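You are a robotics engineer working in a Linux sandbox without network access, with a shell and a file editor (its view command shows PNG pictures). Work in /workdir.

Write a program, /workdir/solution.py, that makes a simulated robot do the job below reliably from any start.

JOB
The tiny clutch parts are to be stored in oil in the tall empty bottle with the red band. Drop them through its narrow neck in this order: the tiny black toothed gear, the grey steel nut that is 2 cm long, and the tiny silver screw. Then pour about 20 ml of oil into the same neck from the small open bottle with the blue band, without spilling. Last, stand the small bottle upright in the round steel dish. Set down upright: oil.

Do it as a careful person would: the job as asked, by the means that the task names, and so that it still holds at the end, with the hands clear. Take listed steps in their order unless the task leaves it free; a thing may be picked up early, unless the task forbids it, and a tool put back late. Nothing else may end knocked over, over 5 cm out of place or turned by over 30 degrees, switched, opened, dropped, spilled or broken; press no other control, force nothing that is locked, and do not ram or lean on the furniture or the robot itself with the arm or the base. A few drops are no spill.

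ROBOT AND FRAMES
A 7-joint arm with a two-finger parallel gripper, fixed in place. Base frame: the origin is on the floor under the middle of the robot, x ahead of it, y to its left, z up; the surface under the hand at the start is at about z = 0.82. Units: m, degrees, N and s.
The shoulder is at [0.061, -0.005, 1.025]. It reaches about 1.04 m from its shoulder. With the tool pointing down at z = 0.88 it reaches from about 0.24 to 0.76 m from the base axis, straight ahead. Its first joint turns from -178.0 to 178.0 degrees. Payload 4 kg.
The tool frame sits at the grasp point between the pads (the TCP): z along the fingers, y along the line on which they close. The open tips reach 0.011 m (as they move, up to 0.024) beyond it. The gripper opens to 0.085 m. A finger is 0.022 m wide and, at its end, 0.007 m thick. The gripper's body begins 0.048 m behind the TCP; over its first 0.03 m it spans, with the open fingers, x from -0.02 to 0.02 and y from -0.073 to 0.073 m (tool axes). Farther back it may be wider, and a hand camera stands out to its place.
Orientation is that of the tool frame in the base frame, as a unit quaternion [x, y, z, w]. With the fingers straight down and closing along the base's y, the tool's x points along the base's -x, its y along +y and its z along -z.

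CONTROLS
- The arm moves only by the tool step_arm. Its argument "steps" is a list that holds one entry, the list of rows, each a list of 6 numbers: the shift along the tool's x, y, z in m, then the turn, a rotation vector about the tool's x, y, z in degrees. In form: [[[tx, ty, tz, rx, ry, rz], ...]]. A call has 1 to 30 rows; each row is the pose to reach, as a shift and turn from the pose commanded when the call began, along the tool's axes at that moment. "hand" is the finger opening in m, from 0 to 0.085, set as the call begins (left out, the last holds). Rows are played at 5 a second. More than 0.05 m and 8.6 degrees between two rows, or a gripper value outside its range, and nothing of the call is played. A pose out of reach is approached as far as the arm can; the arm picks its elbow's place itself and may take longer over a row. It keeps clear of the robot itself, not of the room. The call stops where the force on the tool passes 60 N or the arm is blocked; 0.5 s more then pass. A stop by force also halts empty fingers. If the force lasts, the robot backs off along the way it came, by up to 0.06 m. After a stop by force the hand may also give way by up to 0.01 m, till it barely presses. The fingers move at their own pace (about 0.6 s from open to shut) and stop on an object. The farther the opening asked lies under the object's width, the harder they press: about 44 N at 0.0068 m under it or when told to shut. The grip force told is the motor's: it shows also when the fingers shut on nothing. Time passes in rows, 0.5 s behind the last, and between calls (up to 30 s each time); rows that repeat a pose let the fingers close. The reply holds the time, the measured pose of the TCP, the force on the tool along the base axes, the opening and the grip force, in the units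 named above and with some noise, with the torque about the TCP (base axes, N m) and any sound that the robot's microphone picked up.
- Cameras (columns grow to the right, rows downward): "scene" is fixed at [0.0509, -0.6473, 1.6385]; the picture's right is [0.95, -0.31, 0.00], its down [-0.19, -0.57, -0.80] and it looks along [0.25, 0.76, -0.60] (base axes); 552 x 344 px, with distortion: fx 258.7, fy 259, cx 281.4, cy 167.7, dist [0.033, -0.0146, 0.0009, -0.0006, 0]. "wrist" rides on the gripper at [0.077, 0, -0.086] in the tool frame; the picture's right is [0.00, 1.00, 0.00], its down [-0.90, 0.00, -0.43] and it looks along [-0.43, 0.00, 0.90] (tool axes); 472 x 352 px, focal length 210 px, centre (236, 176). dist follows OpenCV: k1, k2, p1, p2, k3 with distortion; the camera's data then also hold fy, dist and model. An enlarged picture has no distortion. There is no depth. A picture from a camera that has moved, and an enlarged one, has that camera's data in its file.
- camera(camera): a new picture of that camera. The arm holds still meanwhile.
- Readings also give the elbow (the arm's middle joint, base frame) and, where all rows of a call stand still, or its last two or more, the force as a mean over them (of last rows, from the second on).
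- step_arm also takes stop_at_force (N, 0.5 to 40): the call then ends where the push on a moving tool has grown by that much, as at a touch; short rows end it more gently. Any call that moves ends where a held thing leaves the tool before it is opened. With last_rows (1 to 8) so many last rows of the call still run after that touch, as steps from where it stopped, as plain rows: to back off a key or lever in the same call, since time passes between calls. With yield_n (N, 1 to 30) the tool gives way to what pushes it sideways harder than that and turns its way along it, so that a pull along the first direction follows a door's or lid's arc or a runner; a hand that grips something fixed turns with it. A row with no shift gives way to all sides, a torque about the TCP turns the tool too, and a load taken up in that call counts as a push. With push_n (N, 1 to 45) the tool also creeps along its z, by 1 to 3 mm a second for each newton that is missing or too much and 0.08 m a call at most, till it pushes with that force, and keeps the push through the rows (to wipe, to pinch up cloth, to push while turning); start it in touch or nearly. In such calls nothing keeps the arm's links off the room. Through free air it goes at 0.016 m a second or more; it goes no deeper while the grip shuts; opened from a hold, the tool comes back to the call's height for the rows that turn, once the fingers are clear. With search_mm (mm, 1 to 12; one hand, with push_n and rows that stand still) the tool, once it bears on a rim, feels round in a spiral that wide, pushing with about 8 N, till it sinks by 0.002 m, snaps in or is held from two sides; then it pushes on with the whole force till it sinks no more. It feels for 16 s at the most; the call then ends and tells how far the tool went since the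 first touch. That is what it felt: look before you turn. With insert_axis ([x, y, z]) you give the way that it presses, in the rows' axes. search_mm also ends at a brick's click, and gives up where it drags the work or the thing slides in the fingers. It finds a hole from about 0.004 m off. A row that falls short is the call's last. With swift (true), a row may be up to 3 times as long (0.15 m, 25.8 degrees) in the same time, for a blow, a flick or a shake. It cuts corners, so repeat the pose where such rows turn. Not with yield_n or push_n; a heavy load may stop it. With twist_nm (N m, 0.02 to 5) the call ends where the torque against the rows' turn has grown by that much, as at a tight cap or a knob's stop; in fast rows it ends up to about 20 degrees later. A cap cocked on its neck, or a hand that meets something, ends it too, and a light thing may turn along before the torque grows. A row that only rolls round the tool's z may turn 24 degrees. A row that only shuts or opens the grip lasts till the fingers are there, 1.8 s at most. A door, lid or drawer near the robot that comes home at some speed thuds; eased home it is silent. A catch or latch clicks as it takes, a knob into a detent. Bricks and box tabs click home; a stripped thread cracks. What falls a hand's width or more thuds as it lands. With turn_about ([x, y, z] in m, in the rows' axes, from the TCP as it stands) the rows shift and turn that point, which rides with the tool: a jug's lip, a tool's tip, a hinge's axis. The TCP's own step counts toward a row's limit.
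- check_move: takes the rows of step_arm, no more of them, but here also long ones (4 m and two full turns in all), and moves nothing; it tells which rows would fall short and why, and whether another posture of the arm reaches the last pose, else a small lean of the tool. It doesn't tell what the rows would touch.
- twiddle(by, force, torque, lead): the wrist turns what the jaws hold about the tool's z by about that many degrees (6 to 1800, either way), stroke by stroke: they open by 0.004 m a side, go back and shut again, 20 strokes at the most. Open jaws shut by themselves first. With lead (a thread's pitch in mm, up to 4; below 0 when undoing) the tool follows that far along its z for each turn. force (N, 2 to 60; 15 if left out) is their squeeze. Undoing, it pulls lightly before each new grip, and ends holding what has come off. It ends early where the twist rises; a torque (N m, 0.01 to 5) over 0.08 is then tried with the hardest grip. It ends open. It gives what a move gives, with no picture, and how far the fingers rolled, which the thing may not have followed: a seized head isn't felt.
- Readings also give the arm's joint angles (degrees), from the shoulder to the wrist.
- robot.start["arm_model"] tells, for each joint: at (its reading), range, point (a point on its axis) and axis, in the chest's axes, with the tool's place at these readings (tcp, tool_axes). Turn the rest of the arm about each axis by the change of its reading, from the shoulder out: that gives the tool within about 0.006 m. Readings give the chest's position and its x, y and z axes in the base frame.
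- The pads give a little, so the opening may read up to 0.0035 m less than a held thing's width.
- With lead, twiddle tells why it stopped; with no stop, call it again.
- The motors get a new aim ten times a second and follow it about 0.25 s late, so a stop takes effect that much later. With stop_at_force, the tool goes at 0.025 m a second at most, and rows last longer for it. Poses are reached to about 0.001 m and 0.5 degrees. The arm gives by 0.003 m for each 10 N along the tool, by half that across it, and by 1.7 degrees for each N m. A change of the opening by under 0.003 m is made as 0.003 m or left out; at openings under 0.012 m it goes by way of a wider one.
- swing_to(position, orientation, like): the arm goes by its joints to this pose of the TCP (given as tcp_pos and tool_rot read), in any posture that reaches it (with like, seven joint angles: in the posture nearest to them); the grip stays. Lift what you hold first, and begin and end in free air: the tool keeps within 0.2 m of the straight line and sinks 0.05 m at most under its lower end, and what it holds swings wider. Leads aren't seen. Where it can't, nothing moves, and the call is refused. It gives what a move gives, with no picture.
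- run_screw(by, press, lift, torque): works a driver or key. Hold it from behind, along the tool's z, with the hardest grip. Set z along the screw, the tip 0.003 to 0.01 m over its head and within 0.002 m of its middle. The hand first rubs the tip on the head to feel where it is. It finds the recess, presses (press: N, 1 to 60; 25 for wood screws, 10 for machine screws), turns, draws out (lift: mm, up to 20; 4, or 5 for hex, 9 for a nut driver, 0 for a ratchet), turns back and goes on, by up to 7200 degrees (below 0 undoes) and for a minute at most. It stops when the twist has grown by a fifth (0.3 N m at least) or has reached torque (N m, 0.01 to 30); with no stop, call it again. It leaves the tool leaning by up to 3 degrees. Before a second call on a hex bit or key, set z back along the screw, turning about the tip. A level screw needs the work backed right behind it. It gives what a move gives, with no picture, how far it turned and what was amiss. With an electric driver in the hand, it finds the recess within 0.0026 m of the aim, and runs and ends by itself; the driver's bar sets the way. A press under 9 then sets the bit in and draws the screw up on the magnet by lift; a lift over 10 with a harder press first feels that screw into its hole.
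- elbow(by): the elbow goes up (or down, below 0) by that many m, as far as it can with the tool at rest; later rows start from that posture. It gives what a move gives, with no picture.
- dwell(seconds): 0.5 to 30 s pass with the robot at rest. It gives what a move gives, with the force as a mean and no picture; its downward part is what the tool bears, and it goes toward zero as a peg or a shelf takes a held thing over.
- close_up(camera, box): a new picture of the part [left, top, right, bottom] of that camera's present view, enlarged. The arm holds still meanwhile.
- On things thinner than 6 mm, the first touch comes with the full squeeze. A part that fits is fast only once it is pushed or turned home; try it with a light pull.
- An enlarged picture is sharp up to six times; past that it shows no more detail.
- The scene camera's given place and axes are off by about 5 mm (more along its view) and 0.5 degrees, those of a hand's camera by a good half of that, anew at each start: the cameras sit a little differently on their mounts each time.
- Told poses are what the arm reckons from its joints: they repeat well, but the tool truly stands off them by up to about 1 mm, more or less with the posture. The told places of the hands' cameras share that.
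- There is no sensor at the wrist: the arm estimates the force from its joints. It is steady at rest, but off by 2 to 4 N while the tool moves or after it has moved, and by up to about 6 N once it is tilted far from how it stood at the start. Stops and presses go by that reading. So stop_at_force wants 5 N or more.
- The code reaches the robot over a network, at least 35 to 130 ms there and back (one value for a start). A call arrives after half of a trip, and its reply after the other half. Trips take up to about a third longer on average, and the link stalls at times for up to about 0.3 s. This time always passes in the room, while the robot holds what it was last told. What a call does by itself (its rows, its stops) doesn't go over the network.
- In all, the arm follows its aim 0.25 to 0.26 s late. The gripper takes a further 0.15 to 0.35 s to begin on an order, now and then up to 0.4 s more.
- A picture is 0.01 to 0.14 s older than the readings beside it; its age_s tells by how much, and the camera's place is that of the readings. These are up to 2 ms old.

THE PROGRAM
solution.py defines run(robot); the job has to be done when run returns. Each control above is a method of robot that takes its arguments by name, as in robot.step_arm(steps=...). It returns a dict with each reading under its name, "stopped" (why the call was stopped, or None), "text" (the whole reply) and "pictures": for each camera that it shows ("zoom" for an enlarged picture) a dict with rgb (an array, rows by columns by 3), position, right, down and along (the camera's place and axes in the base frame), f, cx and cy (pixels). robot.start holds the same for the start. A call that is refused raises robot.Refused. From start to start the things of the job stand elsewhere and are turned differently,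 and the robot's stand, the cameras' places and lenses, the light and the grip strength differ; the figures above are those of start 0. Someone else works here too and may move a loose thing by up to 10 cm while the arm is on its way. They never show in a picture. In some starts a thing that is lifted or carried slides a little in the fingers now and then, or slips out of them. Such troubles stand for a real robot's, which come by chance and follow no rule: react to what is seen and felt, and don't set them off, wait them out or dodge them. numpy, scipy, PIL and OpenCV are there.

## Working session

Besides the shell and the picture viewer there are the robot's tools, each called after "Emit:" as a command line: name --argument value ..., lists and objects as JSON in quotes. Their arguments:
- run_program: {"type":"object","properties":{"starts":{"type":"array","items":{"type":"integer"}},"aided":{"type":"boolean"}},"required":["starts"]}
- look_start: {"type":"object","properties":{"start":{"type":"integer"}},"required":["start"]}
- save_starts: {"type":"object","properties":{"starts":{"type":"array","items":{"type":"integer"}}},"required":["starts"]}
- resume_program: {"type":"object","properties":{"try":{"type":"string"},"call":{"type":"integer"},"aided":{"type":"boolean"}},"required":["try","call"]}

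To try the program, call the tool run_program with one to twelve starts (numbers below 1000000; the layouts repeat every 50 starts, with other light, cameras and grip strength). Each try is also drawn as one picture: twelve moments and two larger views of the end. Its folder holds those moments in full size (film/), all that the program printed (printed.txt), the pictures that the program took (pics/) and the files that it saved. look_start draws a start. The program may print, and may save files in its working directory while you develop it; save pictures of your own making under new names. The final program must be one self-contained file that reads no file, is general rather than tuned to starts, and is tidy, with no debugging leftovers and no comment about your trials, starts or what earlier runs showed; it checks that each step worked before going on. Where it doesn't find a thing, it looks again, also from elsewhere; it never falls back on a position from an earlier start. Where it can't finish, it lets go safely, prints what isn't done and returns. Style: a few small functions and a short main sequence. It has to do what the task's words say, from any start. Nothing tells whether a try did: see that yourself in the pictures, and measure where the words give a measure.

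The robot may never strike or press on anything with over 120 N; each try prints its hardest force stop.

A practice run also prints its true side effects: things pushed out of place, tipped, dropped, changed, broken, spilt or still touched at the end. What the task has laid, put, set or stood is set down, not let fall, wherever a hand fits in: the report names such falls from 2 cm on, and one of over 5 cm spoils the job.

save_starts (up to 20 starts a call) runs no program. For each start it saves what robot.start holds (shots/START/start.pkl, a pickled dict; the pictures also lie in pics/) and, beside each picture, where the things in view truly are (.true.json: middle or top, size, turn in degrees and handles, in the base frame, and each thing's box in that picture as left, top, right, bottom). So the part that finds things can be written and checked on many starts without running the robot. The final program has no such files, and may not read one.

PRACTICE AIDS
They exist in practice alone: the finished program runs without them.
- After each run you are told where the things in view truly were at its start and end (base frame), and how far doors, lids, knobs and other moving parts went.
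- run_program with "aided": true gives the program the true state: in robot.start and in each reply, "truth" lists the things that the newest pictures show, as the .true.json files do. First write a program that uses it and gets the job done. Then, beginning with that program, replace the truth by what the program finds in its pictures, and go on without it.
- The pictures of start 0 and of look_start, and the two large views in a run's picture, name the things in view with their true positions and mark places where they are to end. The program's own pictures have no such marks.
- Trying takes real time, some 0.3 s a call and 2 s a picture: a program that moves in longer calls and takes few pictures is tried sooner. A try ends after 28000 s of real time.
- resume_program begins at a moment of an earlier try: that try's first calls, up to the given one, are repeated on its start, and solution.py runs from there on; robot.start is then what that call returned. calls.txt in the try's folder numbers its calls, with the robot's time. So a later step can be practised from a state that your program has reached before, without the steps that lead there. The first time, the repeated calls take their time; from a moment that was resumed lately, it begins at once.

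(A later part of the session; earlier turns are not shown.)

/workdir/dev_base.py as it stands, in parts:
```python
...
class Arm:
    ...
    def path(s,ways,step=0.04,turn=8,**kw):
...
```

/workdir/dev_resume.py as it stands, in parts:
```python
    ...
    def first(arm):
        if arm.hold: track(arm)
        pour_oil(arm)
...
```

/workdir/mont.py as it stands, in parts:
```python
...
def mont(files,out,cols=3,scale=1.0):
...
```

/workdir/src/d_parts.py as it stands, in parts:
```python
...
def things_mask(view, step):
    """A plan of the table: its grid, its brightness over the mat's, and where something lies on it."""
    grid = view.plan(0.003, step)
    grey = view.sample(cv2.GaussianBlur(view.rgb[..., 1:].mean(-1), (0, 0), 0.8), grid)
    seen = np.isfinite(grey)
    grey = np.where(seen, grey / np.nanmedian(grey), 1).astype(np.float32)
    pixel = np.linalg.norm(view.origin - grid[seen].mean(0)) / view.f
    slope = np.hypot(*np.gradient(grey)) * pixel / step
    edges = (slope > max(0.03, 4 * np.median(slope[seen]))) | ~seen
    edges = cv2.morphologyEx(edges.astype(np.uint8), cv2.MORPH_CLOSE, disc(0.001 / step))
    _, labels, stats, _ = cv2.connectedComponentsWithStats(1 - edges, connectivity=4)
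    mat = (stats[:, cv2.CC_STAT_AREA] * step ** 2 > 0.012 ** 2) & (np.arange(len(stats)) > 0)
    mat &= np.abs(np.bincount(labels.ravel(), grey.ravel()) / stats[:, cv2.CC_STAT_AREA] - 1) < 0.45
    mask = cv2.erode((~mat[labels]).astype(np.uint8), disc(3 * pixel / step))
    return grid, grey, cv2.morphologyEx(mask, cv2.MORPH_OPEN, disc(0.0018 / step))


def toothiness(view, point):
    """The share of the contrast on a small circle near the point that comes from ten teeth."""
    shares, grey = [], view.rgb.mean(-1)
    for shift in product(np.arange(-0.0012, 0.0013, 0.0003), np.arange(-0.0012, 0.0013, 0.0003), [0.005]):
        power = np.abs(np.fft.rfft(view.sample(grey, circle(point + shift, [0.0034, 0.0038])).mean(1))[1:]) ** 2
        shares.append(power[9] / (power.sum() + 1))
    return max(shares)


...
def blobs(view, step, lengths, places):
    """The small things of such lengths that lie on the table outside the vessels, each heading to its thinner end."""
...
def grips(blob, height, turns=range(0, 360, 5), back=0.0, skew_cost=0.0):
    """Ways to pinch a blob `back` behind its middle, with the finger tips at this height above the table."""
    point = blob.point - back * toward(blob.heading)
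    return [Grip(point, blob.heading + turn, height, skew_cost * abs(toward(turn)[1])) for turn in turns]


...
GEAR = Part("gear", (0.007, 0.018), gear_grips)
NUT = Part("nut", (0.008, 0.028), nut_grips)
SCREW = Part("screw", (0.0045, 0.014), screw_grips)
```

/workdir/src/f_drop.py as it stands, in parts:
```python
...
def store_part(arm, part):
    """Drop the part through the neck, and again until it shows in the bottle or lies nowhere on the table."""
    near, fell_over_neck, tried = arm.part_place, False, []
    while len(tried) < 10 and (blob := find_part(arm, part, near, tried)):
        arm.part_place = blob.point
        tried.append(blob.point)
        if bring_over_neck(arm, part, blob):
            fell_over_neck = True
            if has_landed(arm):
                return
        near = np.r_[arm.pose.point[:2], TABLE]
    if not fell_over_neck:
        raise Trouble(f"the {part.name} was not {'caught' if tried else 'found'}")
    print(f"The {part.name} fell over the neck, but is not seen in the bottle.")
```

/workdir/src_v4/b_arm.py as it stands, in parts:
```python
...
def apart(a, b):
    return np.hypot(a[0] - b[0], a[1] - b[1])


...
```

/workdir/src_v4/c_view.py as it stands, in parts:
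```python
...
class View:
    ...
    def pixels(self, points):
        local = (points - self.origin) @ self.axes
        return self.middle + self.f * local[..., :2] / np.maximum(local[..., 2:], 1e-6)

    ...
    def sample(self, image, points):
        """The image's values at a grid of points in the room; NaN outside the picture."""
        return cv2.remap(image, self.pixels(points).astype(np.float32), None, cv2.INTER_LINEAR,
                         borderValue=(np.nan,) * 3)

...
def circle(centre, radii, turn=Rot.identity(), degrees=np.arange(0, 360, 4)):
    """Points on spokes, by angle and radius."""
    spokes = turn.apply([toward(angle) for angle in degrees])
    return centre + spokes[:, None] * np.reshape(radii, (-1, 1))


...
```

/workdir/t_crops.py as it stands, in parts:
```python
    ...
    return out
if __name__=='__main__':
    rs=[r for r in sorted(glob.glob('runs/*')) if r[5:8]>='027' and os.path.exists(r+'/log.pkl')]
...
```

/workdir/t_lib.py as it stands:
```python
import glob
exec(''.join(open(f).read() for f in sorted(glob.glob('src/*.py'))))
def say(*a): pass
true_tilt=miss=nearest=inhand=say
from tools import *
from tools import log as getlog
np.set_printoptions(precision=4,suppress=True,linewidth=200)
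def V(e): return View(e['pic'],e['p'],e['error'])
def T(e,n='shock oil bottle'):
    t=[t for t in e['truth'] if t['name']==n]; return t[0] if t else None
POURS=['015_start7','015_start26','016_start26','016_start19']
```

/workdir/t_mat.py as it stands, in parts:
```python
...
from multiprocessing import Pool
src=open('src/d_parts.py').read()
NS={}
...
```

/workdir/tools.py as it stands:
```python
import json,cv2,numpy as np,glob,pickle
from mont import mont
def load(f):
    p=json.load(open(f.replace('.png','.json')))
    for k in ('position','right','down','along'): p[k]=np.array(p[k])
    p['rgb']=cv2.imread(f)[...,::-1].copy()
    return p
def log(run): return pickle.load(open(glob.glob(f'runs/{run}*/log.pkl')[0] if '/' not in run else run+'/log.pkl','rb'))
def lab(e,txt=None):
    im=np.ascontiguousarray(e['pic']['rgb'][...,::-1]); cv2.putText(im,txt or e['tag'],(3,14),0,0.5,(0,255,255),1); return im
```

Emit:
run_program --starts '[205,209,210,214,217,224,231,238]' --aided true

```text
start 205: the program ran to its end; ended at 855 s after 532 calls; force stops 0; side effects: none; picture: runs/051_start205/film.png
truly, at the start (base frame, m): fuel bottle middle [0.385, -0.138, 0.904], turned -173.0 degrees; shock oil bottle middle [0.439, 0.208, 0.864], turned -44.0 degrees; steel parts dish middle [0.56, -0.159, 0.832], turned -2.0 degrees; front foam wheel middle [0.616, 0.223, 0.85], turned -57.0 degrees; front left suspension arm middle [0.652, 0.239, 0.841], turned to -0.0 degrees (shut 0.0, open 4.0); exhaust coupler middle [0.655, 0.165, 0.833], turned -90.0 degrees; front belt pulley middle [0.671, 0.187, 0.842], turned to 1.4 degrees (shut 0.0, open 360.0); exhaust coupler middle [0.667, 0.15, 0.833], turned -90.0 degrees
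truly, at the end (base frame, m): fuel bottle middle [0.387, -0.137, 0.904], turned -173.0 degrees; shock oil bottle middle [0.439, 0.208, 0.864], turned -44.0 degrees; steel parts dish middle [0.56, -0.159, 0.832], turned -2.0 degrees
truly, parts that move: front left suspension arm turns from 0 (shut) to 4 (open) degrees: -0 at the start, -0 to -0 on the way, -0 at the end; front belt pulley turns from 0 (shut) to 360 (open) degrees: 1.4 at the start, 1.4 to 1.4 on the way, 1.4 at the end; rear belt pulley turns from 0 (shut) to 360 (open) degrees: 1.9 at the start, 1.9 to 1.9 on the way, 1.9 at the end; tank lid turns from 0 (shut) to 85 (open) degrees: -0 at the start, -0 to -0 on the way, -0 at the end; front right suspension arm turns from 0 (shut) to 4 (open) degrees: -0 at the start, -0 to -0 on the way, -0 at the end; rear left suspension arm turns from 0 (shut) to 4 (open) degrees: -0 at the start, -0 to -0 on the way, -0 at the end; brake lever turns from 0 (shut) to 25 (open) degrees: -0 at the start, -0 to -0 on the way, -0 at the end; front left steering knuckle turns from -18 (shut) to 18 (open) degrees: -0 at the start, -0 to -0 on the way, -0 at the end

start 209: the program ran to its end; ended at 614 s after 380 calls; force stops 0; side effects: none; picture: runs/051_start209/film.png
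truly, at the start (base frame, m): fuel bottle middle [0.362, -0.001, 0.904], turned 34.0 degrees; shock oil bottle middle [0.49, 0.172, 0.864], turned -4.0 degrees; steel parts dish middle [0.548, -0.445, 0.832], turned -15.0 degrees
truly, at the end (base frame, m): pinion gear middle [0.354, -0.01, 0.828], turned 92.0 degrees; fuel bottle middle [0.362, -0.001, 0.904], turned 34.0 degrees; clutch nut middle [0.372, 0.009, 0.828], turned -71.0 degrees; clutch screw middle [0.35, -0.024, 0.826], turned 173.0 degrees; shock oil bottle middle [0.49, 0.172, 0.864], turned -4.0 degrees; steel parts dish middle [0.548, -0.445, 0.832], turned -15.0 degrees; front foam wheel middle [0.616, 0.173, 0.85], turned -57.0 degrees; clutch shoe middle [0.667, -0.004, 0.822], turned -51.0 degrees; exhaust coupler middle [0.655, 0.115, 0.833], turned -90.0 degrees; clutch shoe middle [0.669, 0.022, 0.822], turned -54.0 degrees; exhaust coupler middle [0.667, 0.1, 0.833], turned -90.0 degrees; exhaust coupler middle [0.681, 0.083, 0.833], turned -90.0 degrees; front belt pulley middle [0.671, 0.137, 0.842], turned to 1.4 degrees (shut 0.0, open 360.0); front left suspension arm middle [0.652, 0.189, 0.841], turned to -0.0 degrees (shut 0.0, open 4.0); flywheel middle [0.695, 0.046, 0.826], turned -54.0 degrees
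truly, parts that move: front belt pulley turns from 0 (shut) to 360 (open) degrees: 1.4 at the start, 1.4 to 1.4 on the way, 1.4 at the end; front left suspension arm turns from 0 (shut) to 4 (open) degrees: -0 at the start, -0 to -0 on the way, -0 at the end; tank lid turns from 0 (shut) to 85 (open) degrees: -0 at the start, -0 to -0 on the way, -0 at the end; front right suspension arm turns from 0 (shut) to 4 (open) degrees: -0 at the start, -0 to -0 on the way, -0 at the end; rear belt pulley turns from 0 (shut) to 360 (open) degrees: 1.9 at the start, 1.9 to 1.9 on the way, 1.9 at the end; rear left suspension arm turns from 0 (shut) to 4 (open) degrees: -0 at the start, -0 to -0 on the way, -0 at the end; front right steering knuckle turns from -18 (shut) to 18 (open) degrees: -0 at the start, -0 to -0 on the way, -0 at the end; front left steering knuckle turns from -18 (shut) to 18 (open) degrees: -0 at the start, -0 to -0 on the way, -0 at the end

start 210: the program ran to its end; ended at 625 s after 392 calls; force stops 0; side effects: none; picture: runs/051_start210/film.png
truly, at the start (base frame, m): fuel bottle middle [0.401, -0.172, 0.904], turned 14.0 degrees; shock oil bottle middle [0.344, 0.355, 0.864], turned -71.0 degrees; steel parts dish middle [0.58, -0.18, 0.832], turned -90.0 degrees; front foam wheel middle [0.616, 0.223, 0.85], turned -57.0 degrees
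truly, at the end (base frame, m): pinion gear middle [0.377, -0.177, 0.828], turned -165.0 degrees; fuel bottle middle [0.401, -0.172, 0.904], turned 14.0 degrees; clutch nut middle [0.415, -0.177, 0.828], turned 112.0 degrees; clutch screw middle [0.386, -0.185, 0.826], turned -133.0 degrees; shock oil bottle middle [0.344, 0.355, 0.864], turned -71.0 degrees; steel parts dish middle [0.58, -0.18, 0.832], turned -90.0 degrees; nitro engine middle [0.702, -0.137, 0.865], turned -110.0 degrees; clutch shoe middle [0.667, 0.046, 0.822], turned -51.0 degrees; clutch shoe middle [0.669, 0.072, 0.822], turned -54.0 degrees
truly, parts that move: rear belt pulley turns from 0 (shut) to 360 (open) degrees: 1.9 at the start, 1.9 to 1.9 on the way, 1.9 at the end; front belt pulley turns from 0 (shut) to 360 (open) degrees: 1.4 at the start, 1.4 to 1.4 on the way, 1.4 at the end; rear left suspension arm turns from 0 (shut) to 4 (open) degrees: -0 at the start, -0 to -0 on the way, -0 at the end; brake lever turns from 0 (shut) to 25 (open) degrees: -0 at the start, -0 to -0 on the way, -0 at the end; front left suspension arm turns from 0 (shut) to 4 (open) degrees: -0 at the start, -0 to -0 on the way, -0 at the end; tank lid turns from 0 (shut) to 85 (open) degrees: -0 at the start, -0 to -0 on the way, -0 at the end; bench scale tare button slides from 0 (shut) to 2 (open) mm: -0 at the start, -0 to -0 on the way, -0 at the end; sanding arm turns from 0 (shut) to 18 (open) degrees: -0 at the start, -0 to -0 on the way, -0 at the end

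start 214: the program ran to its end; ended at 749 s after 439 calls; force stops 0; side effects: none; picture: runs/051_start214/film.png
truly, at the start (base frame, m): fuel bottle middle [0.298, -0.006, 0.904], turned 25.0 degrees; shock oil bottle middle [0.465, 0.199, 0.864], turned -163.0 degrees; steel parts dish middle [0.503, -0.384, 0.832], turned 71.0 degrees; front foam wheel middle [0.566, 0.173, 0.85], turned -57.0 degrees
truly, at the end (base frame, m): pinion gear middle [0.298, -0.001, 0.828], turned -160.0 degrees; fuel bottle middle [0.297, -0.002, 0.904], turned 25.0 degrees; clutch nut middle [0.293, 0.019, 0.834], turned 120.0 degrees; clutch screw middle [0.288, -0.01, 0.826], turned 83.0 degrees; shock oil bottle middle [0.465, 0.199, 0.864], turned -163.0 degrees; steel parts dish middle [0.503, -0.384, 0.832], turned 71.0 degrees; front foam wheel middle [0.566, 0.173, 0.85], turned -57.0 degrees; clutch shoe middle [0.617, -0.004, 0.822], turned -51.0 degrees; exhaust coupler middle [0.605, 0.115, 0.833], turned -90.0 degrees; clutch shoe middle [0.619, 0.023, 0.822], turned -54.0 degrees; exhaust coupler middle [0.617, 0.1, 0.833], turned -90.0 degrees; exhaust coupler middle [0.631, 0.083, 0.833], turned -90.0 degrees; front left suspension arm middle [0.602, 0.189, 0.841], turned to -0.0 degrees (shut 0.0, open 4.0); flywheel middle [0.645, 0.047, 0.826], turned -54.0 degrees
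truly, parts that move: front left suspension arm turns from 0 (shut) to 4 (open) degrees: -0 at the start, -0 to -0 on the way, -0 at the end; tank lid turns from 0 (shut) to 85 (open) degrees: -0 at the start, -0 to -0 on the way, -0 at the end; front right suspension arm turns from 0 (shut) to 4 (open) degrees: -0 at the start, -0 to -0 on the way, -0 at the end; rear belt pulley turns from 0 (shut) to 360 (open) degrees: 1.9 at the start, 1.9 to 1.9 on the way, 1.9 at the end; brake lever turns from 0 (shut) to 25 (open) degrees: -0 at the start, -0 to -0 on the way, -0 at the end; front left steering knuckle turns from -18 (shut) to 18 (open) degrees: -0 at the start, -0 to -0 on the way, -0 at the end; front left tie rod turns from -20 (shut) to 20 (open) degrees: 0 at the start, 0 to 0 on the way, 0 at the end; front belt pulley turns from 0 (shut) to 360 (open) degrees: 1.4 at the start, 1.4 to 1.4 on the way, 1.4 at the end

start 217: the program ran to its end; ended at 780 s after 451 calls; force stops 0; side effects: none; picture: runs/051_start217/film.png
truly, at the start (base frame, m): fuel bottle middle [0.499, -0.183, 0.904], turned 166.0 degrees; shock oil bottle middle [0.423, 0.351, 0.864], turned -16.0 degrees; steel parts dish middle [0.568, -0.371, 0.832], turned 113.0 degrees; front foam wheel middle [0.616, 0.223, 0.85], turned -57.0 degrees; front left suspension arm middle [0.652, 0.239, 0.841], turned to -0.0 degrees (shut 0.0, open 4.0); exhaust coupler middle [0.655, 0.165, 0.833], turned -90.0 degrees; front belt pulley middle [0.671, 0.187, 0.842], turned to 1.4 degrees (shut 0.0, open 360.0)
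truly, at the end (base frame, m): pinion gear middle [0.501, -0.182, 0.828], turned 124.0 degrees; fuel bottle middle [0.5, -0.181, 0.904], turned 167.0 degrees; clutch screw middle [0.511, -0.191, 0.826], turned -146.0 degrees; shock oil bottle middle [0.423, 0.351, 0.864], turned -16.0 degrees; steel parts dish middle [0.568, -0.371, 0.832], turned 113.0 degrees; nitro engine middle [0.702, -0.137, 0.865], turned -110.0 degrees; exhaust coupler middle [0.655, 0.165, 0.833], turned -90.0 degrees; front foam wheel middle [0.616, 0.223, 0.85], turned -57.0 degrees
truly, parts that move: front left suspension arm turns from 0 (shut) to 4 (open) degrees: -0 at the start, -0 to -0 on the way, -0 at the end; front belt pulley turns from 0 (shut) to 360 (open) degrees: 1.4 at the start, 1.4 to 1.4 on the way, 1.4 at the end; rear belt pulley turns from 0 (shut) to 360 (open) degrees: 1.9 at the start, 1.9 to 1.9 on the way, 1.9 at the end; rear left suspension arm turns from 0 (shut) to 4 (open) degrees: -0 at the start, -0 to -0 on the way, -0 at the end; brake lever turns from 0 (shut) to 25 (open) degrees: -0 at the start, -0 to -0 on the way, -0 at the end; front right suspension arm turns from 0 (shut) to 4 (open) degrees: -0 at the start, -0 to -0 on the way, -0 at the end; front right steering knuckle turns from -18 (shut) to 18 (open) degrees: -0 at the start, -0 to -0 on the way, -0 at the end; tank lid turns from 0 (shut) to 85 (open) degrees: -0 at the start, -0 to -0 on the way, -0 at the end

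start 224: the program ran to its end; ended at 586 s after 350 calls; force stops 0; side effects: none; picture: runs/051_start224/film.png
truly, at the start (base frame, m): fuel bottle middle [0.375, -0.157, 0.904], turned -39.0 degrees; shock oil bottle middle [0.523, 0.338, 0.864], turned 70.0 degrees; steel parts dish middle [0.571, -0.363, 0.832], turned 172.0 degrees
truly, at the end (base frame, m): pinion gear middle [0.353, -0.167, 0.828], turned -116.0 degrees; fuel bottle middle [0.376, -0.158, 0.904], turned -39.0 degrees; clutch nut middle [0.383, -0.166, 0.828], turned -125.0 degrees; clutch screw middle [0.37, -0.141, 0.826], turned -143.0 degrees; shock oil bottle middle [0.523, 0.338, 0.864], turned 70.0 degrees; steel parts dish middle [0.571, -0.363, 0.832], turned 172.0 degrees; clutch shoe middle [0.667, -0.004, 0.822], turned -51.0 degrees; clutch shoe middle [0.669, 0.022, 0.822], turned -54.0 degrees; nitro engine middle [0.702, -0.187, 0.865], turned -110.0 degrees; exhaust coupler middle [0.655, 0.115, 0.833], turned -90.0 degrees; front foam wheel middle [0.616, 0.173, 0.85], turned -57.0 degrees; exhaust coupler middle [0.667, 0.1, 0.833], turned -90.0 degrees; exhaust coupler middle [0.681, 0.083, 0.833], turned -90.0 degrees; flywheel middle [0.695, 0.046, 0.826], turned -54.0 degrees
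truly, parts that move: front belt pulley turns from 0 (shut) to 360 (open) degrees: 1.4 at the start, 1.4 to 1.4 on the way, 1.4 at the end; rear belt pulley turns from 0 (shut) to 360 (open) degrees: 1.9 at the start, 1.9 to 1.9 on the way, 1.9 at the end; tank lid turns from 0 (shut) to 85 (open) degrees: -0 at the start, -0 to -0 on the way, -0 at the end; front left suspension arm turns from 0 (shut) to 4 (open) degrees: -0 at the start, -0 to -0 on the way, -0 at the end; rear left suspension arm turns from 0 (shut) to 4 (open) degrees: -0 at the start, -0 to -0 on the way, -0 at the end; front right suspension arm turns from 0 (shut) to 4 (open) degrees: -0 at the start, -0 to -0 on the way, -0 at the end; front right steering knuckle turns from -18 (shut) to 18 (open) degrees: -0 at the start, -0 to -0 on the way, -0 at the end; front left steering knuckle turns from -18 (shut) to 18 (open) degrees: -0 at the start, -0 to -0 on the way, -0 at the end

start 231: the program ran to its end; ended at 628 s after 377 calls; force stops 0; side effects: none; picture: runs/051_start231/film.png
truly, at the start (base frame, m): fuel bottle middle [0.38, -0.154, 0.904], turned -176.0 degrees; shock oil bottle middle [0.494, 0.203, 0.864], turned -169.0 degrees; steel parts dish middle [0.553, -0.333, 0.832], turned 58.0 degrees
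truly, at the end (base frame, m): pinion gear middle [0.38, -0.154, 0.828], turned 129.0 degrees; fuel bottle middle [0.38, -0.154, 0.904], turned -176.0 degrees; clutch nut middle [0.384, -0.171, 0.828], turned 158.0 degrees; clutch screw middle [0.378, -0.151, 0.835], turned 109.0 degrees; shock oil bottle middle [0.494, 0.203, 0.864], turned -169.0 degrees; steel parts dish middle [0.553, -0.333, 0.832], turned 58.0 degrees; nitro engine middle [0.702, -0.137, 0.865], turned -110.0 degrees
truly, parts that move: front belt pulley turns from 0 (shut) to 360 (open) degrees: 1.4 at the start, 1.4 to 1.4 on the way, 1.4 at the end; front left suspension arm turns from 0 (shut) to 4 (open) degrees: -0 at the start, -0 to -0 on the way, -0 at the end; tank lid turns from 0 (shut) to 85 (open) degrees: -0 at the start, -0 to -0 on the way, -0 at the end; front right suspension arm turns from 0 (shut) to 4 (open) degrees: -0 at the start, -0 to -0 on the way, -0 at the end; rear left suspension arm turns from 0 (shut) to 4 (open) degrees: -0 at the start, -0 to -0 on the way, -0 at the end; rear belt pulley turns from 0 (shut) to 360 (open) degrees: 1.9 at the start, 1.9 to 1.9 on the way, 1.9 at the end; sanding arm turns from 0 (shut) to 18 (open) degrees: -0 at the start, -0 to -0 on the way, -0 at the end; spur gear turns from 0 (shut) to 360 (open) degrees: 1.9 at the start, 1.9 to 1.9 on the way, 1.9 at the end

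start 238: the program ran to its end; ended at 767 s after 463 calls; force stops 0; side effects: none; picture: runs/051_start238/film.png
truly, at the start (base frame, m): fuel bottle middle [0.381, 0.094, 0.904], turned -147.0 degrees; shock oil bottle middle [0.47, 0.279, 0.864], turned -57.0 degrees; steel parts dish middle [0.619, -0.251, 0.832], turned 84.0 degrees
truly, at the end (base frame, m): pinion gear middle [0.382, 0.096, 0.828], turned -50.0 degrees; fuel bottle middle [0.38, 0.094, 0.904], turned -147.0 degrees; clutch nut middle [0.389, 0.078, 0.828], turned 160.0 degrees; clutch screw middle [0.368, 0.1, 0.826], turned -176.0 degrees; shock oil bottle middle [0.47, 0.279, 0.864], turned -57.0 degrees; steel parts dish middle [0.619, -0.251, 0.832], turned 84.0 degrees; front foam wheel middle [0.616, 0.223, 0.85], turned -57.0 degrees; front left steering knuckle middle [0.624, 0.228, 0.85], turned to -0.0 degrees (shut -18.0, open 18.0); exhaust coupler middle [0.655, 0.165, 0.833], turned -90.0 degrees; clutch shoe middle [0.667, 0.046, 0.822], turned -51.0 degrees; clutch shoe middle [0.669, 0.072, 0.822], turned -54.0 degrees; exhaust coupler middle [0.667, 0.15, 0.833], turned -90.0 degrees; exhaust coupler middle [0.681, 0.133, 0.833], turned -90.0 degrees; front left suspension arm middle [0.652, 0.239, 0.841], turned to -0.0 degrees (shut 0.0, open 4.0); flywheel middle [0.695, 0.096, 0.826], turned -54.0 degrees; battery box lid middle [0.718, 0.16, 0.86], turned -57.0 degrees
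truly, parts that move: front left steering knuckle turns from -18 (shut) to 18 (open) degrees: -0 at the start, -0 to -0 on the way, -0 at the end; front belt pulley turns from 0 (shut) to 360 (open) degrees: 1.4 at the start, 1.4 to 1.4 on the way, 1.4 at the end; front left suspension arm turns from 0 (shut) to 4 (open) degrees: -0 at the start, -0 to -0 on the way, -0 at the end; tank lid turns from 0 (shut) to 85 (open) degrees: -0 at the start, -0 to -0 on the way, -0 at the end; rear belt pulley turns from 0 (shut) to 360 (open) degrees: 1.9 at the start, 1.9 to 1.9 on the way, 1.9 at the end; rear left suspension arm turns from 0 (shut) to 4 (open) degrees: -0 at the start, -0 to -0 on the way, -0 at the end; brake lever turns from 0 (shut) to 25 (open) degrees: -0 at the start, -0 to -0 on the way, -0 at the end; front right suspension arm turns from 0 (shut) to 4 (open) degrees: -0 at the start, -0 to -0 on the way, -0 at the end
```

```bash
cd /workdir; python t_fall.py 051; grep -h "blob gear.*pinion" runs/051*/log.txt | awk '$0!~/True/ || $0~/0\.9[5-9]\]|1\.  \]/' | cut -c1-120 | head -30
```

```text
== 051_start205 [ 0.385 -0.138  0.904] edge 0.29

  gear | FALL | 72:at [42 39] d57 z4 | FALL | 104:at [129 189] d229 z4 | FALL | 130:at [ 55 112] d125 z4 | FALL | 154:at [88 75] d116 z4 | floor 0.15 | => None | 
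  nut | FALL | 255:at [40 15] d43 z10 | floor 0.01 | there is no room to  | SHOVE | 288:at [67 25] d72 z11 | 288:at [101  38] d108 z10 | 293:at [1 1] d1 z8 | floor 0.15 | => None | 
  screw | FALL | 366:at [119  -4] d119 z2 | => the screw was not caught
  last seen [('pinion gear', 366, [1, 1, -76]), ('clutch nut', 376, [22, 9, -76]), ('clutch screw', 380, [119, -4, -82])]
== 051_start209 [ 0.362 -0.001  0.904] edge 0.29

  gear | FALL | 77:at [54 -6] d54 z4 | FALL | 99:at [ 88 133] d159 z4 | FALL | 121:at [ 104 -139] d174 z4 | FALL | 141:at [ 99 133] d166 z4 | floor 0.15 | => None | 
  nut | FALL | 234:at [53 17] d56 z10 | 262:at [-8 -9] d12 z8 | floor 0.15 | => None | 
  screw | FALL | floor 0.00 | 328:at [109  23] d111 z2 | FALL | 350:at [ 75 -33] d82 z2 | floor 0.14 | => None
  last seen [('pinion gear', 380, [-8, -9, -76]), ('clutch nut', 380, [10, 10, -76]), ('clutch screw', 380, [-12, -23, -78])]
== 051_start210 [ 0.401 -0.172  0.904] edge 0.29

  gear | FALL | floor 0.01 | 74:at [ 48 104] d115 z4 | FALL | 110:at [ 90 125] d154 z4 | FALL | 132:at [77 72] d105 z4 | FALL | 154:at [ 75 133] d153 z4 | floor 0.15 | => None | 
  nut | FALL | floor 0.02 | 246:at [ 92 118] d150 z4 | 274:at [-24  -4] d24 z8 | floor 0.15 | => None | 
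  screw | FALL | floor 0.01 | 340:at [59 93] d110 z2 | FALL | 362:at [92 26] d96 z2 | floor 0.13 | => None
  last seen [('pinion gear', 392, [-24, -5, -76]), ('clutch nut', 392, [14, -5, -76]), ('clutch screw', 392, [-15, -13, -78])]
== 051_start214 [ 0.298 -0.006  0.904] edge 0.24

  gear | FALL | 73:at [83  5] d83 z4 | FALL | 95:at [ 142 -107] d178 z4 | FALL | 123:at [ 218 -133] d255 z4 | FALL | 145:at [107  -1] d107 z4 | floor 0.15 | => None | 
  nut | FALL | 224:at [39 -9] d40 z10 | floor 0.00 | there is no room to  | SHOVE | 247:at [ 71 -13] d72 z10 | 247:at [105 -26] d108 z10 | 252:at [0 2] d2 z8 | floor 0.15 | => None | 
  screw | FALL | 321:at [ 64 -36] d73 z2 | STOP 334 play<pick<bring_over_neck<sto | the screw was not ca | SHOVE | 342:at [ 59 -33] d68 z11 | 342:at [ 54 -13] d56 z16 | 342:at [97 24] d100 z2 | 347:at [0 4] d4 z8 | 347:at [-5 24] d25 z14 | FALL | 375:at [77 25] d81 z2 | the screw was not ca | SHOVE | 398:at [68 25] d72 z11 | 398:at [63 46] d78 z17 | 403:at [0 5] d5 z8 | 403:at [-5 25] d25 z14 | 409:at [98 22] d100 z2 | floor 0.13 | => None
  last seen [('pinion gear', 439, [0, 5, -76]), ('clutch nut', 439, [-5, 25, -70]), ('clutch screw', 439, [-10, -4, -78])]
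== 051_start217 [ 0.499 -0.183  0.904] edge 0.29

  gear | FALL | 79:at [30 69] d75 z4 | STOP 96 play<travel<drop<bring_over_ne | what the fingers hel | 98:at [80 72] d108 z4 | FALL | 118:at [ 88 118] d147 z4 | FALL | 138:at [102  83] d132 z4 | floor 0.15 | => None | 
  nut | => the nut was not found | 
  screw | FALL | 341:at [14 43] d45 z2 | there is no room to  | SHOVE | 359:at [23 68] d72 z10 | 364:at [2 0] d2 z8 | 364:at [30 99] d103 z2 | FALL | floor 0.01 | 390:at [13 42] d44 z2 | there is no room to  | SHOVE | 418:at [22 68] d71 z10 | 423:at [2 1] d2 z8 | 423:at [29 99] d103 z2 | floor 0.14 | => None
  last seen [('pinion gear', 451, [2, 1, -76]), ('clutch nut', 323, [170, 287, -74]), ('clutch screw', 451, [12, -8, -78])]
== 051_start224 [ 0.375 -0.157  0.904] edge 0.29

  gear | FALL | 79:at [53 30] d61 z4 | FALL | 99:at [ 69 124] d142 z4 | FALL | 119:at [114 -55] d127 z4 | FALL | 141:at [116  62] d132 z4 | floor 0.15 | => None | 
  nut | FALL | 210:at [32 38] d50 z10 | 236:at [-22 -10] d24 z8 | floor 0.15 | => None | 
  screw | STOP 283 play<rise<travel<drop<bring_o | what the fingers hel | 285:at [206 211] d295 z4 | FALL | floor 0.03 | 322:at [120  95] d153 z2 | floor 0.14 | => None
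  last seen [('pinion gear', 350, [-22, -10, -76]), ('clutch nut', 350, [8, -9, -76]), ('clutch screw', 350, [-5, 16, -78])]
== 051_start231 [ 0.38  -0.154  0.904] edge 0.29

  gear | FALL | 67:at [61 15] d63 z4 | FALL | 89:at [76 81] d111 z4 | FALL | 109:at [ 56 115] d128 z4 | FALL | 131:at [ 72 120] d140 z4 | floor 0.15 | => None | 
  nut | FALL | 238:at [82 27] d86 z4 | floor 0.01 | floor 0.15 | => None | 
  screw | FALL | 328:at [97 22] d99 z2 | FALL | 352:at [72 57] d92 z2 | STOP 372 play<drop<drop<bring_over_nec | what the fingers hel | floor 0.12 | => None
  last seen [('pinion gear', 377, [0, 0, -76]), ('clutch nut', 377, [4, -17, -76]), ('clutch screw', 377, [-2, 3, -69])]
== 051_start238 [0.381 0.094 0.904] edge 0.29

  gear | FALL | floor 0.00 | 106:at [174 -36] d178 z4 | FALL | 128:at [151 -52] d160 z4 | FALL | 150:at [113 -66] d131 z4 | FALL | 170:at [  85 -168] d188 z4 | floor 0.15 | => None | 
  nut | FALL | 269:at [66 33] d74 z10 | floor 0.15 | => None | 
  screw | FALL | 332:at [77 45] d89 z2 | STOP 348 grip<pick<bring_over_neck<sto | the screw was not ca | SHOVE | 355:at [61 37] d71 z10 | 355:at [69 18] d71 z10 | 355:at [89 53] d104 z3 | 360:at [1 2] d2 z8 | 360:at [  9 -16] d18 z8 | FALL | 386:at [40 78] d88 z2 | floor 0.00 | the screw was not ca | SHOVE | 426:at [32 66] d73 z9 | 426:at [39 47] d61 z9 | 426:at [ 95 101] d139 z2 | 431:at [1 2] d2 z8 | 431:at [  8 -16] d18 z8 | floor 0.11 | => None
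  last seen [('pinion gear', 463, [1, 2, -76]), ('clutch nut', 463, [8, -16, -76]), ('clutch screw', 463, [-13, 6, -78])]
  blob gear [ 0.4714 -0.0631] 11.6 9.3 [1.08 0.03 0.83 0.99] True pinion gear 1.6
  blob gear [ 0.4483 -0.0686] 11.2 10.7 [1.17 0.05 1.1  0.99] True pinion gear 0.9
  blob gear [ 0.4905 -0.0475] 12.4 12.2 [1.09 0.1  0.96 0.98] True pinion gear 0.7
  blob gear [ 0.4772 -0.1   ] 10.8 9.7 [0.99 0.14 1.01 0.99] True pinion gear 0.8
  blob gear [ 0.4753 -0.0388] 11.9 10.8 [1.07 0.11 1.05 0.99] True pinion gear 0.8
```

```bash
cd /workdir && sed -n '/^STEP nut/,/^STEP screw/p' runs/051_start217/log.txt | cut -c1-140 | head -20; python - <<'EOF'
from t_lib import *
L=getlog('runs/051_start217'); g=np.array([0.669,0.104,0.824]); ims=[]
for e in L:
    if not 165<e['n']<330: continue
    v=V(e); px=v.pixels(g)
    if 10<px[0]<462 and 10<px[1]<342 and 'find_part' in e['tag']:
        im=lab(e,f"{e['n']} {e['tag'][:20]}"); cv2.circle(im,tuple(px.round().astype(int).tolist()),30,(0,255,0),1)
        step=0.0004 if e['pic']['f']<700 else 0.0002
        grid,grey,mask=things_mask(v,step); c=((g-grid[0,0])[:2]/step).astype(int); n=int(0.025/step)
        crop=lambda a: cv2.resize(np.pad(a,n)[c[0]:c[0]+2*n,c[1]:c[1]+2*n],(117,117))
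        im[-117:,:117]=(crop(mask*255))[...,None]; im[-117:,117:234]=crop((grey*110).clip(0,255).astype(np.uint8))[...,None]
        ims.append(im); print(e['n'],[(round(1e3*b.length,1),round(1e3*b.width,1)) for b in blobs(v,step,(0.001,0.05),{}) if apart(b.point,g)<0.012])
print(len(ims)); mont(ims[:6],'m.png',3)
EOF
```

```text
STEP nut
  blob nut [0.5796 0.117 ] 8.8 5.4 [1.47 0.01 1.   0.7 ] False clutch screw 1.1
  blob nut [0.6917 0.0342] 11.6 11.3 [1.85 0.   0.47 0.03] False thrust ring 0.3
  blob nut [0.6916 0.0339] 11.4 11.2 [1.86 0.01 0.47 0.04] False thrust ring 0.5
  blob nut [0.736  0.1168] 8.4 6 [0.8  0.05 0.94 0.08] False flywheel 46.0
  blob nut [0.5794 0.1169] 9 5.6 [1.49 0.01 1.   0.7 ] False clutch screw 1.1
  blob nut [ 0.2529 -0.028 ] 11.6 8.5 [1.39 0.01 0.67 0.2 ] False fuel bottle 290.8
  blob nut [0.668  0.1845] 25.2 4.4 [1.67 0.03 1.06 0.71] False front belt pulley 3.9
  blob nut [0.6148 0.2428] 18 3.7 [1.05 0.04 1.   0.99] False front left steering knuckle 17.4
  blob nut [0.6433 0.2927] 15.3 14.1 [1.31 0.01 1.09 0.34] False front left suspension arm 54.5
  blob nut [0.6563 0.2324] 23.6 13.2 [0.72 0.1  1.03 0.93] False front left suspension arm 7.9
  blob nut [0.7071 0.2999] 8.8 2.6 [1.68 0.02 1.03 0.92] False front right suspension arm 22.7
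  blob nut [0.6422 0.2914] 13.9 15.4 [1.19 0.02 1.11 0.26] False front left suspension arm 53.3
  blob nut [0.6376 0.2644] 8.5 2.9 [1.34  nan 1.07 0.74] False front left suspension arm 29.2
  blob nut [ 0.5823 -0.3098] 14.4 9.6 [1.    nan 1.   0.87] False steel parts dish 62.9
  blob nut [0.6679 0.1838] 24.2 4.2 [1.75 0.04 1.05 0.71] False front belt pulley 4.5
  blob nut [0.7688 0.2193] 10.9 9.8 [0.65 0.04 0.74 0.06] False receiver switch 27.2
  blob nut [0.727  0.2804] 22.9 11.6 [1.14 0.02 1.03 0.96] False front right suspension arm 6.0
  blob nut [0.7372 0.2874] 15 4.3 [1.27 0.02 1.06 0.97] False front right suspension arm 12.3
  blob nut [0.7276 0.28  ] 22.5 11.8 [1.16 0.02 1.08 0.94] False front right suspension arm 6.5
177 []
200 []
210 []
227 [(np.float64(7.7), np.float64(6.4))]
323 []
5
```

View /workdir/m.png

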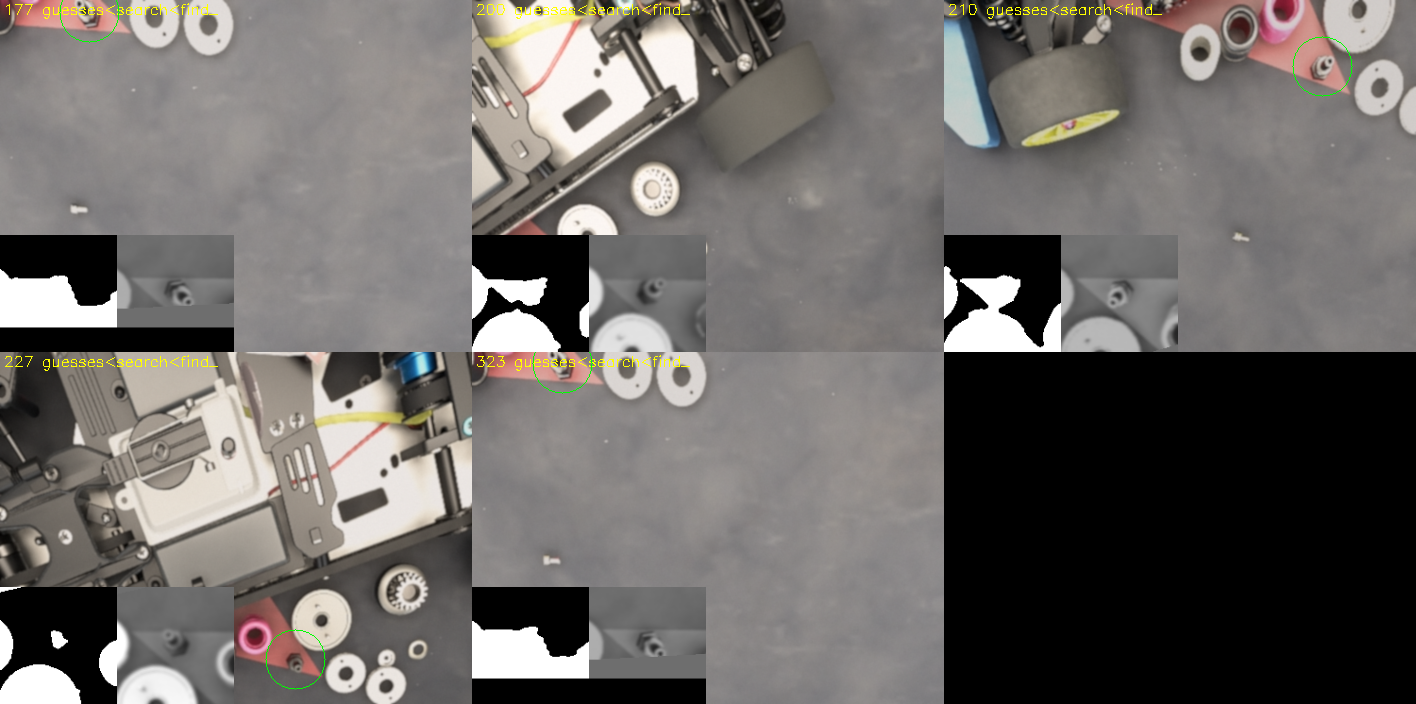

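```bash
cd /workdir && cat > t_coarse.py <<'EOF'
from t_lib import *
import os,sys
from multiprocessing import Pool
import t_lib
src=open('src/d_parts.py').read()
PARTS={'pinion gear':GEAR,'clutch nut':NUT,'clutch screw':SCREW}
def collect(r):
    try: L=getlog(r)
    except Exception: return []
    out=[]; first={}; cnt={}
    for e in L:
        if 'find_part' not in e['tag'][:25] or e.get('error') is None: continue
        v=V(e); tr=[]
        for t in e['truth']:
            if t['name'] in PARTS and t['centre'] and t['centre'][2]<0.835:
                c=np.array(t['centre']); px=v.pixels(c); F=T(e,'fuel bottle')
                if F and F['centre'] and apart(F['centre'],c)<0.1: continue
                first.setdefault(t['name'],c)
                if 25<px[0]<447 and 25<px[1]<327 and (v.f<700 or apart(c,v.origin)<0.01):
                    key=(t['name'],v.f<700,*np.round(c[:2]/0.005),*np.round(v.origin[:2]/0.01)); cnt[key]=cnt.get(key,0)+1
                    if cnt[key]==1: tr.append((t['name'],c))
        if tr: out.append(dict(run=r[5:],n=e['n'],pic=e['pic'],p=e['p'],error=e['error'],tr=tr))
    return out
if __name__=='__main__':
    rs=[r for r in sorted(glob.glob('runs/*')) if r[5:8]>='027' and os.path.exists(r+'/log.pkl')]
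    with Pool(2) as p: R=sum(p.map(collect,rs,1),[])
    pickle.dump(R,open('coarse.pkl','wb')); print(len(R))
EOF
python t_coarse.py; cat > t_coarse2.py <<'EOF'
from t_lib import *
import sys,t_lib
from multiprocessing import Pool
from collections import defaultdict
R=pickle.load(open('coarse.pkl','rb'))
PARTS={'pinion gear':GEAR,'clutch nut':NUT,'clutch screw':SCREW}
src=open('src/d_parts.py').read()
def variant(a,b):
    G=dict(vars(t_lib)); assert a in src; exec(src.replace(a,b),G); return G
VS={'0.03':variant('max(0.03,','max(0.03,'),'0.045':variant('max(0.03,','max(0.045,'),'0.06':variant('max(0.03,','max(0.06,')}
def job(e):
    v=V(e); coarse=v.f<700; res=[]
    B={}
    for k,G in VS.items():
        if coarse: G['toothiness']=G['stripes']=lambda *a:0
        else: G['toothiness'],G['stripes']=toothiness,stripes
        B[k]=list(G['blobs'](v,0.0004 if coarse else 0.0002,(0.0045,0.028),{}))
    for name,c in e['tr']:
        p=PARTS[name]
        res.append((e['run'],e['n'],name,coarse,apart(c,v.origin),{k:any(apart(b.point,c)<0.008 and p.lengths[0]<b.length<p.lengths[1] and (coarse or bool(p.grips(b))) for b in bs) for k,bs in B.items()},{k:len(bs) for k,bs in B.items()}))
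    return res
if __name__=='__main__':
    with Pool(2) as p: X=sum(p.map(job,R,8),[])
    pickle.dump(X,open('coarse2.pkl','wb')); D=defaultdict(list)
    for run,n,name,coarse,off,hit,cnt in X: D[(name,coarse,min(int(off/0.04),3))].append([*hit.values(),any(hit.values()),*cnt.values()])
    for k in sorted(D): print(k,len(D[k]),np.mean(D[k],0).round(2))
    print([(x[0],x[1],x[2],list(x[5].values())) for x in X if (not x[3] or x[4]<0.04) and not x[5]['0.03']])
EOF
timeout 550 python t_coarse2.py
```

```text
1384
('clutch nut', False, 0) 187 [1.   0.99 0.99 1.   1.14 1.14 1.14]
('clutch nut', True, 0) 125 [0.95 0.95 0.97 0.97 2.92 2.91 3.27]
('clutch nut', True, 1) 85 [0.85 0.89 0.94 0.95 2.36 2.49 2.68]
('clutch nut', True, 2) 72 [0.49 0.74 0.85 0.85 2.9  3.21 3.39]
('clutch nut', True, 3) 78 [0.08 0.08 0.08 0.08 1.01 1.03 1.22]
('clutch screw', False, 0) 189 [1.   1.   0.99 1.   1.03 1.03 1.03]
('clutch screw', True, 0) 88 [0.99 0.99 1.   1.   1.42 1.49 1.58]
('clutch screw', True, 1) 238 [0.99 0.99 1.   1.   2.1  2.21 2.36]
('clutch screw', True, 2) 188 [0.99 0.99 0.99 0.99 2.13 2.16 2.31]
('clutch screw', True, 3) 17 [0.94 0.94 0.94 0.94 2.82 3.06 3.06]
('pinion gear', False, 0) 180 [1.   0.99 0.99 1.   1.79 1.82 1.81]
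('pinion gear', True, 0) 42 [1.  1.  1.  1.  2.6 2.5 2.6]
('pinion gear', True, 1) 127 [0.94 1.   1.   1.   2.34 2.57 2.65]
('pinion gear', True, 2) 127 [0.87 0.96 0.98 0.98 3.07 3.39 3.46]
('pinion gear', True, 3) 2 [1. 1. 1. 1. 2. 2. 2.]
[('028_start74', 225, 'clutch nut', [False, False, False]), ('028_start74', 348, 'clutch nut', [False, False, False]), ('029_start100', 113, 'clutch nut', [False, False, True]), ('029_start100', 113, 'clutch screw', [False, False, True]), ('029_start100', 179, 'clutch nut', [False, False, True]), ('029_start107', 173, 'clutch nut', [False, False, False]), ('029_start107', 769, 'clutch nut', [False, False, False])]
```

```bash
cd /workdir && python - <<'EOF'
def sub(p,a,b):
    s=open(p).read(); assert s.count(a)==1,(p,a,s.count(a)); open(p,'w').write(s.replace(a,b))
sub('src/d_parts.py','max(0.03, 4 * np.median','max(0.03, 100 * pixel, 4 * np.median')
P='src/f_drop.py'
sub(P,'''        arm.part_place = blob.point
        tried.append(blob.point)
''','''        tried.append(blob.point)
        arm.part_place = tried[0]
''')
sub(P,'''    if not fell_over_neck:
''','''    if not fell_over_neck:
        arm.part_place = arm.part_place + [0.03, 0.065, 0]  # the next search looks from other places
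''')
from t_lib import *
R=pickle.load(open('coarse.pkl','rb')); X=pickle.load(open('coarse2.pkl','rb')); ims=[]
bad={(x[0],x[1],x[2]) for x in X if x[3] and x[4]<0.085 and not x[5]['0.06']}
for e in R:
    for name,c in e['tr']:
        if (e['run'],e['n'],name) in bad:
            v=V(e); n=np.arange(-0.03,0.03,0.0004); grid=c+np.stack(np.meshgrid(n,n,[0]),-1)[:,:,0]
            im=np.nan_to_num(v.sample(v.rgb,grid)).astype(np.uint8)[...,::-1].copy(); cv2.putText(im,f"{e['run'][:3]}/{e['run'][9:]} {name[-5:]}",(2,11),0,0.4,(0,255,255)); ims.append(im)
print(len(ims)); mont(ims,'m.png',5,1.6)
EOF
```

```text
12
```

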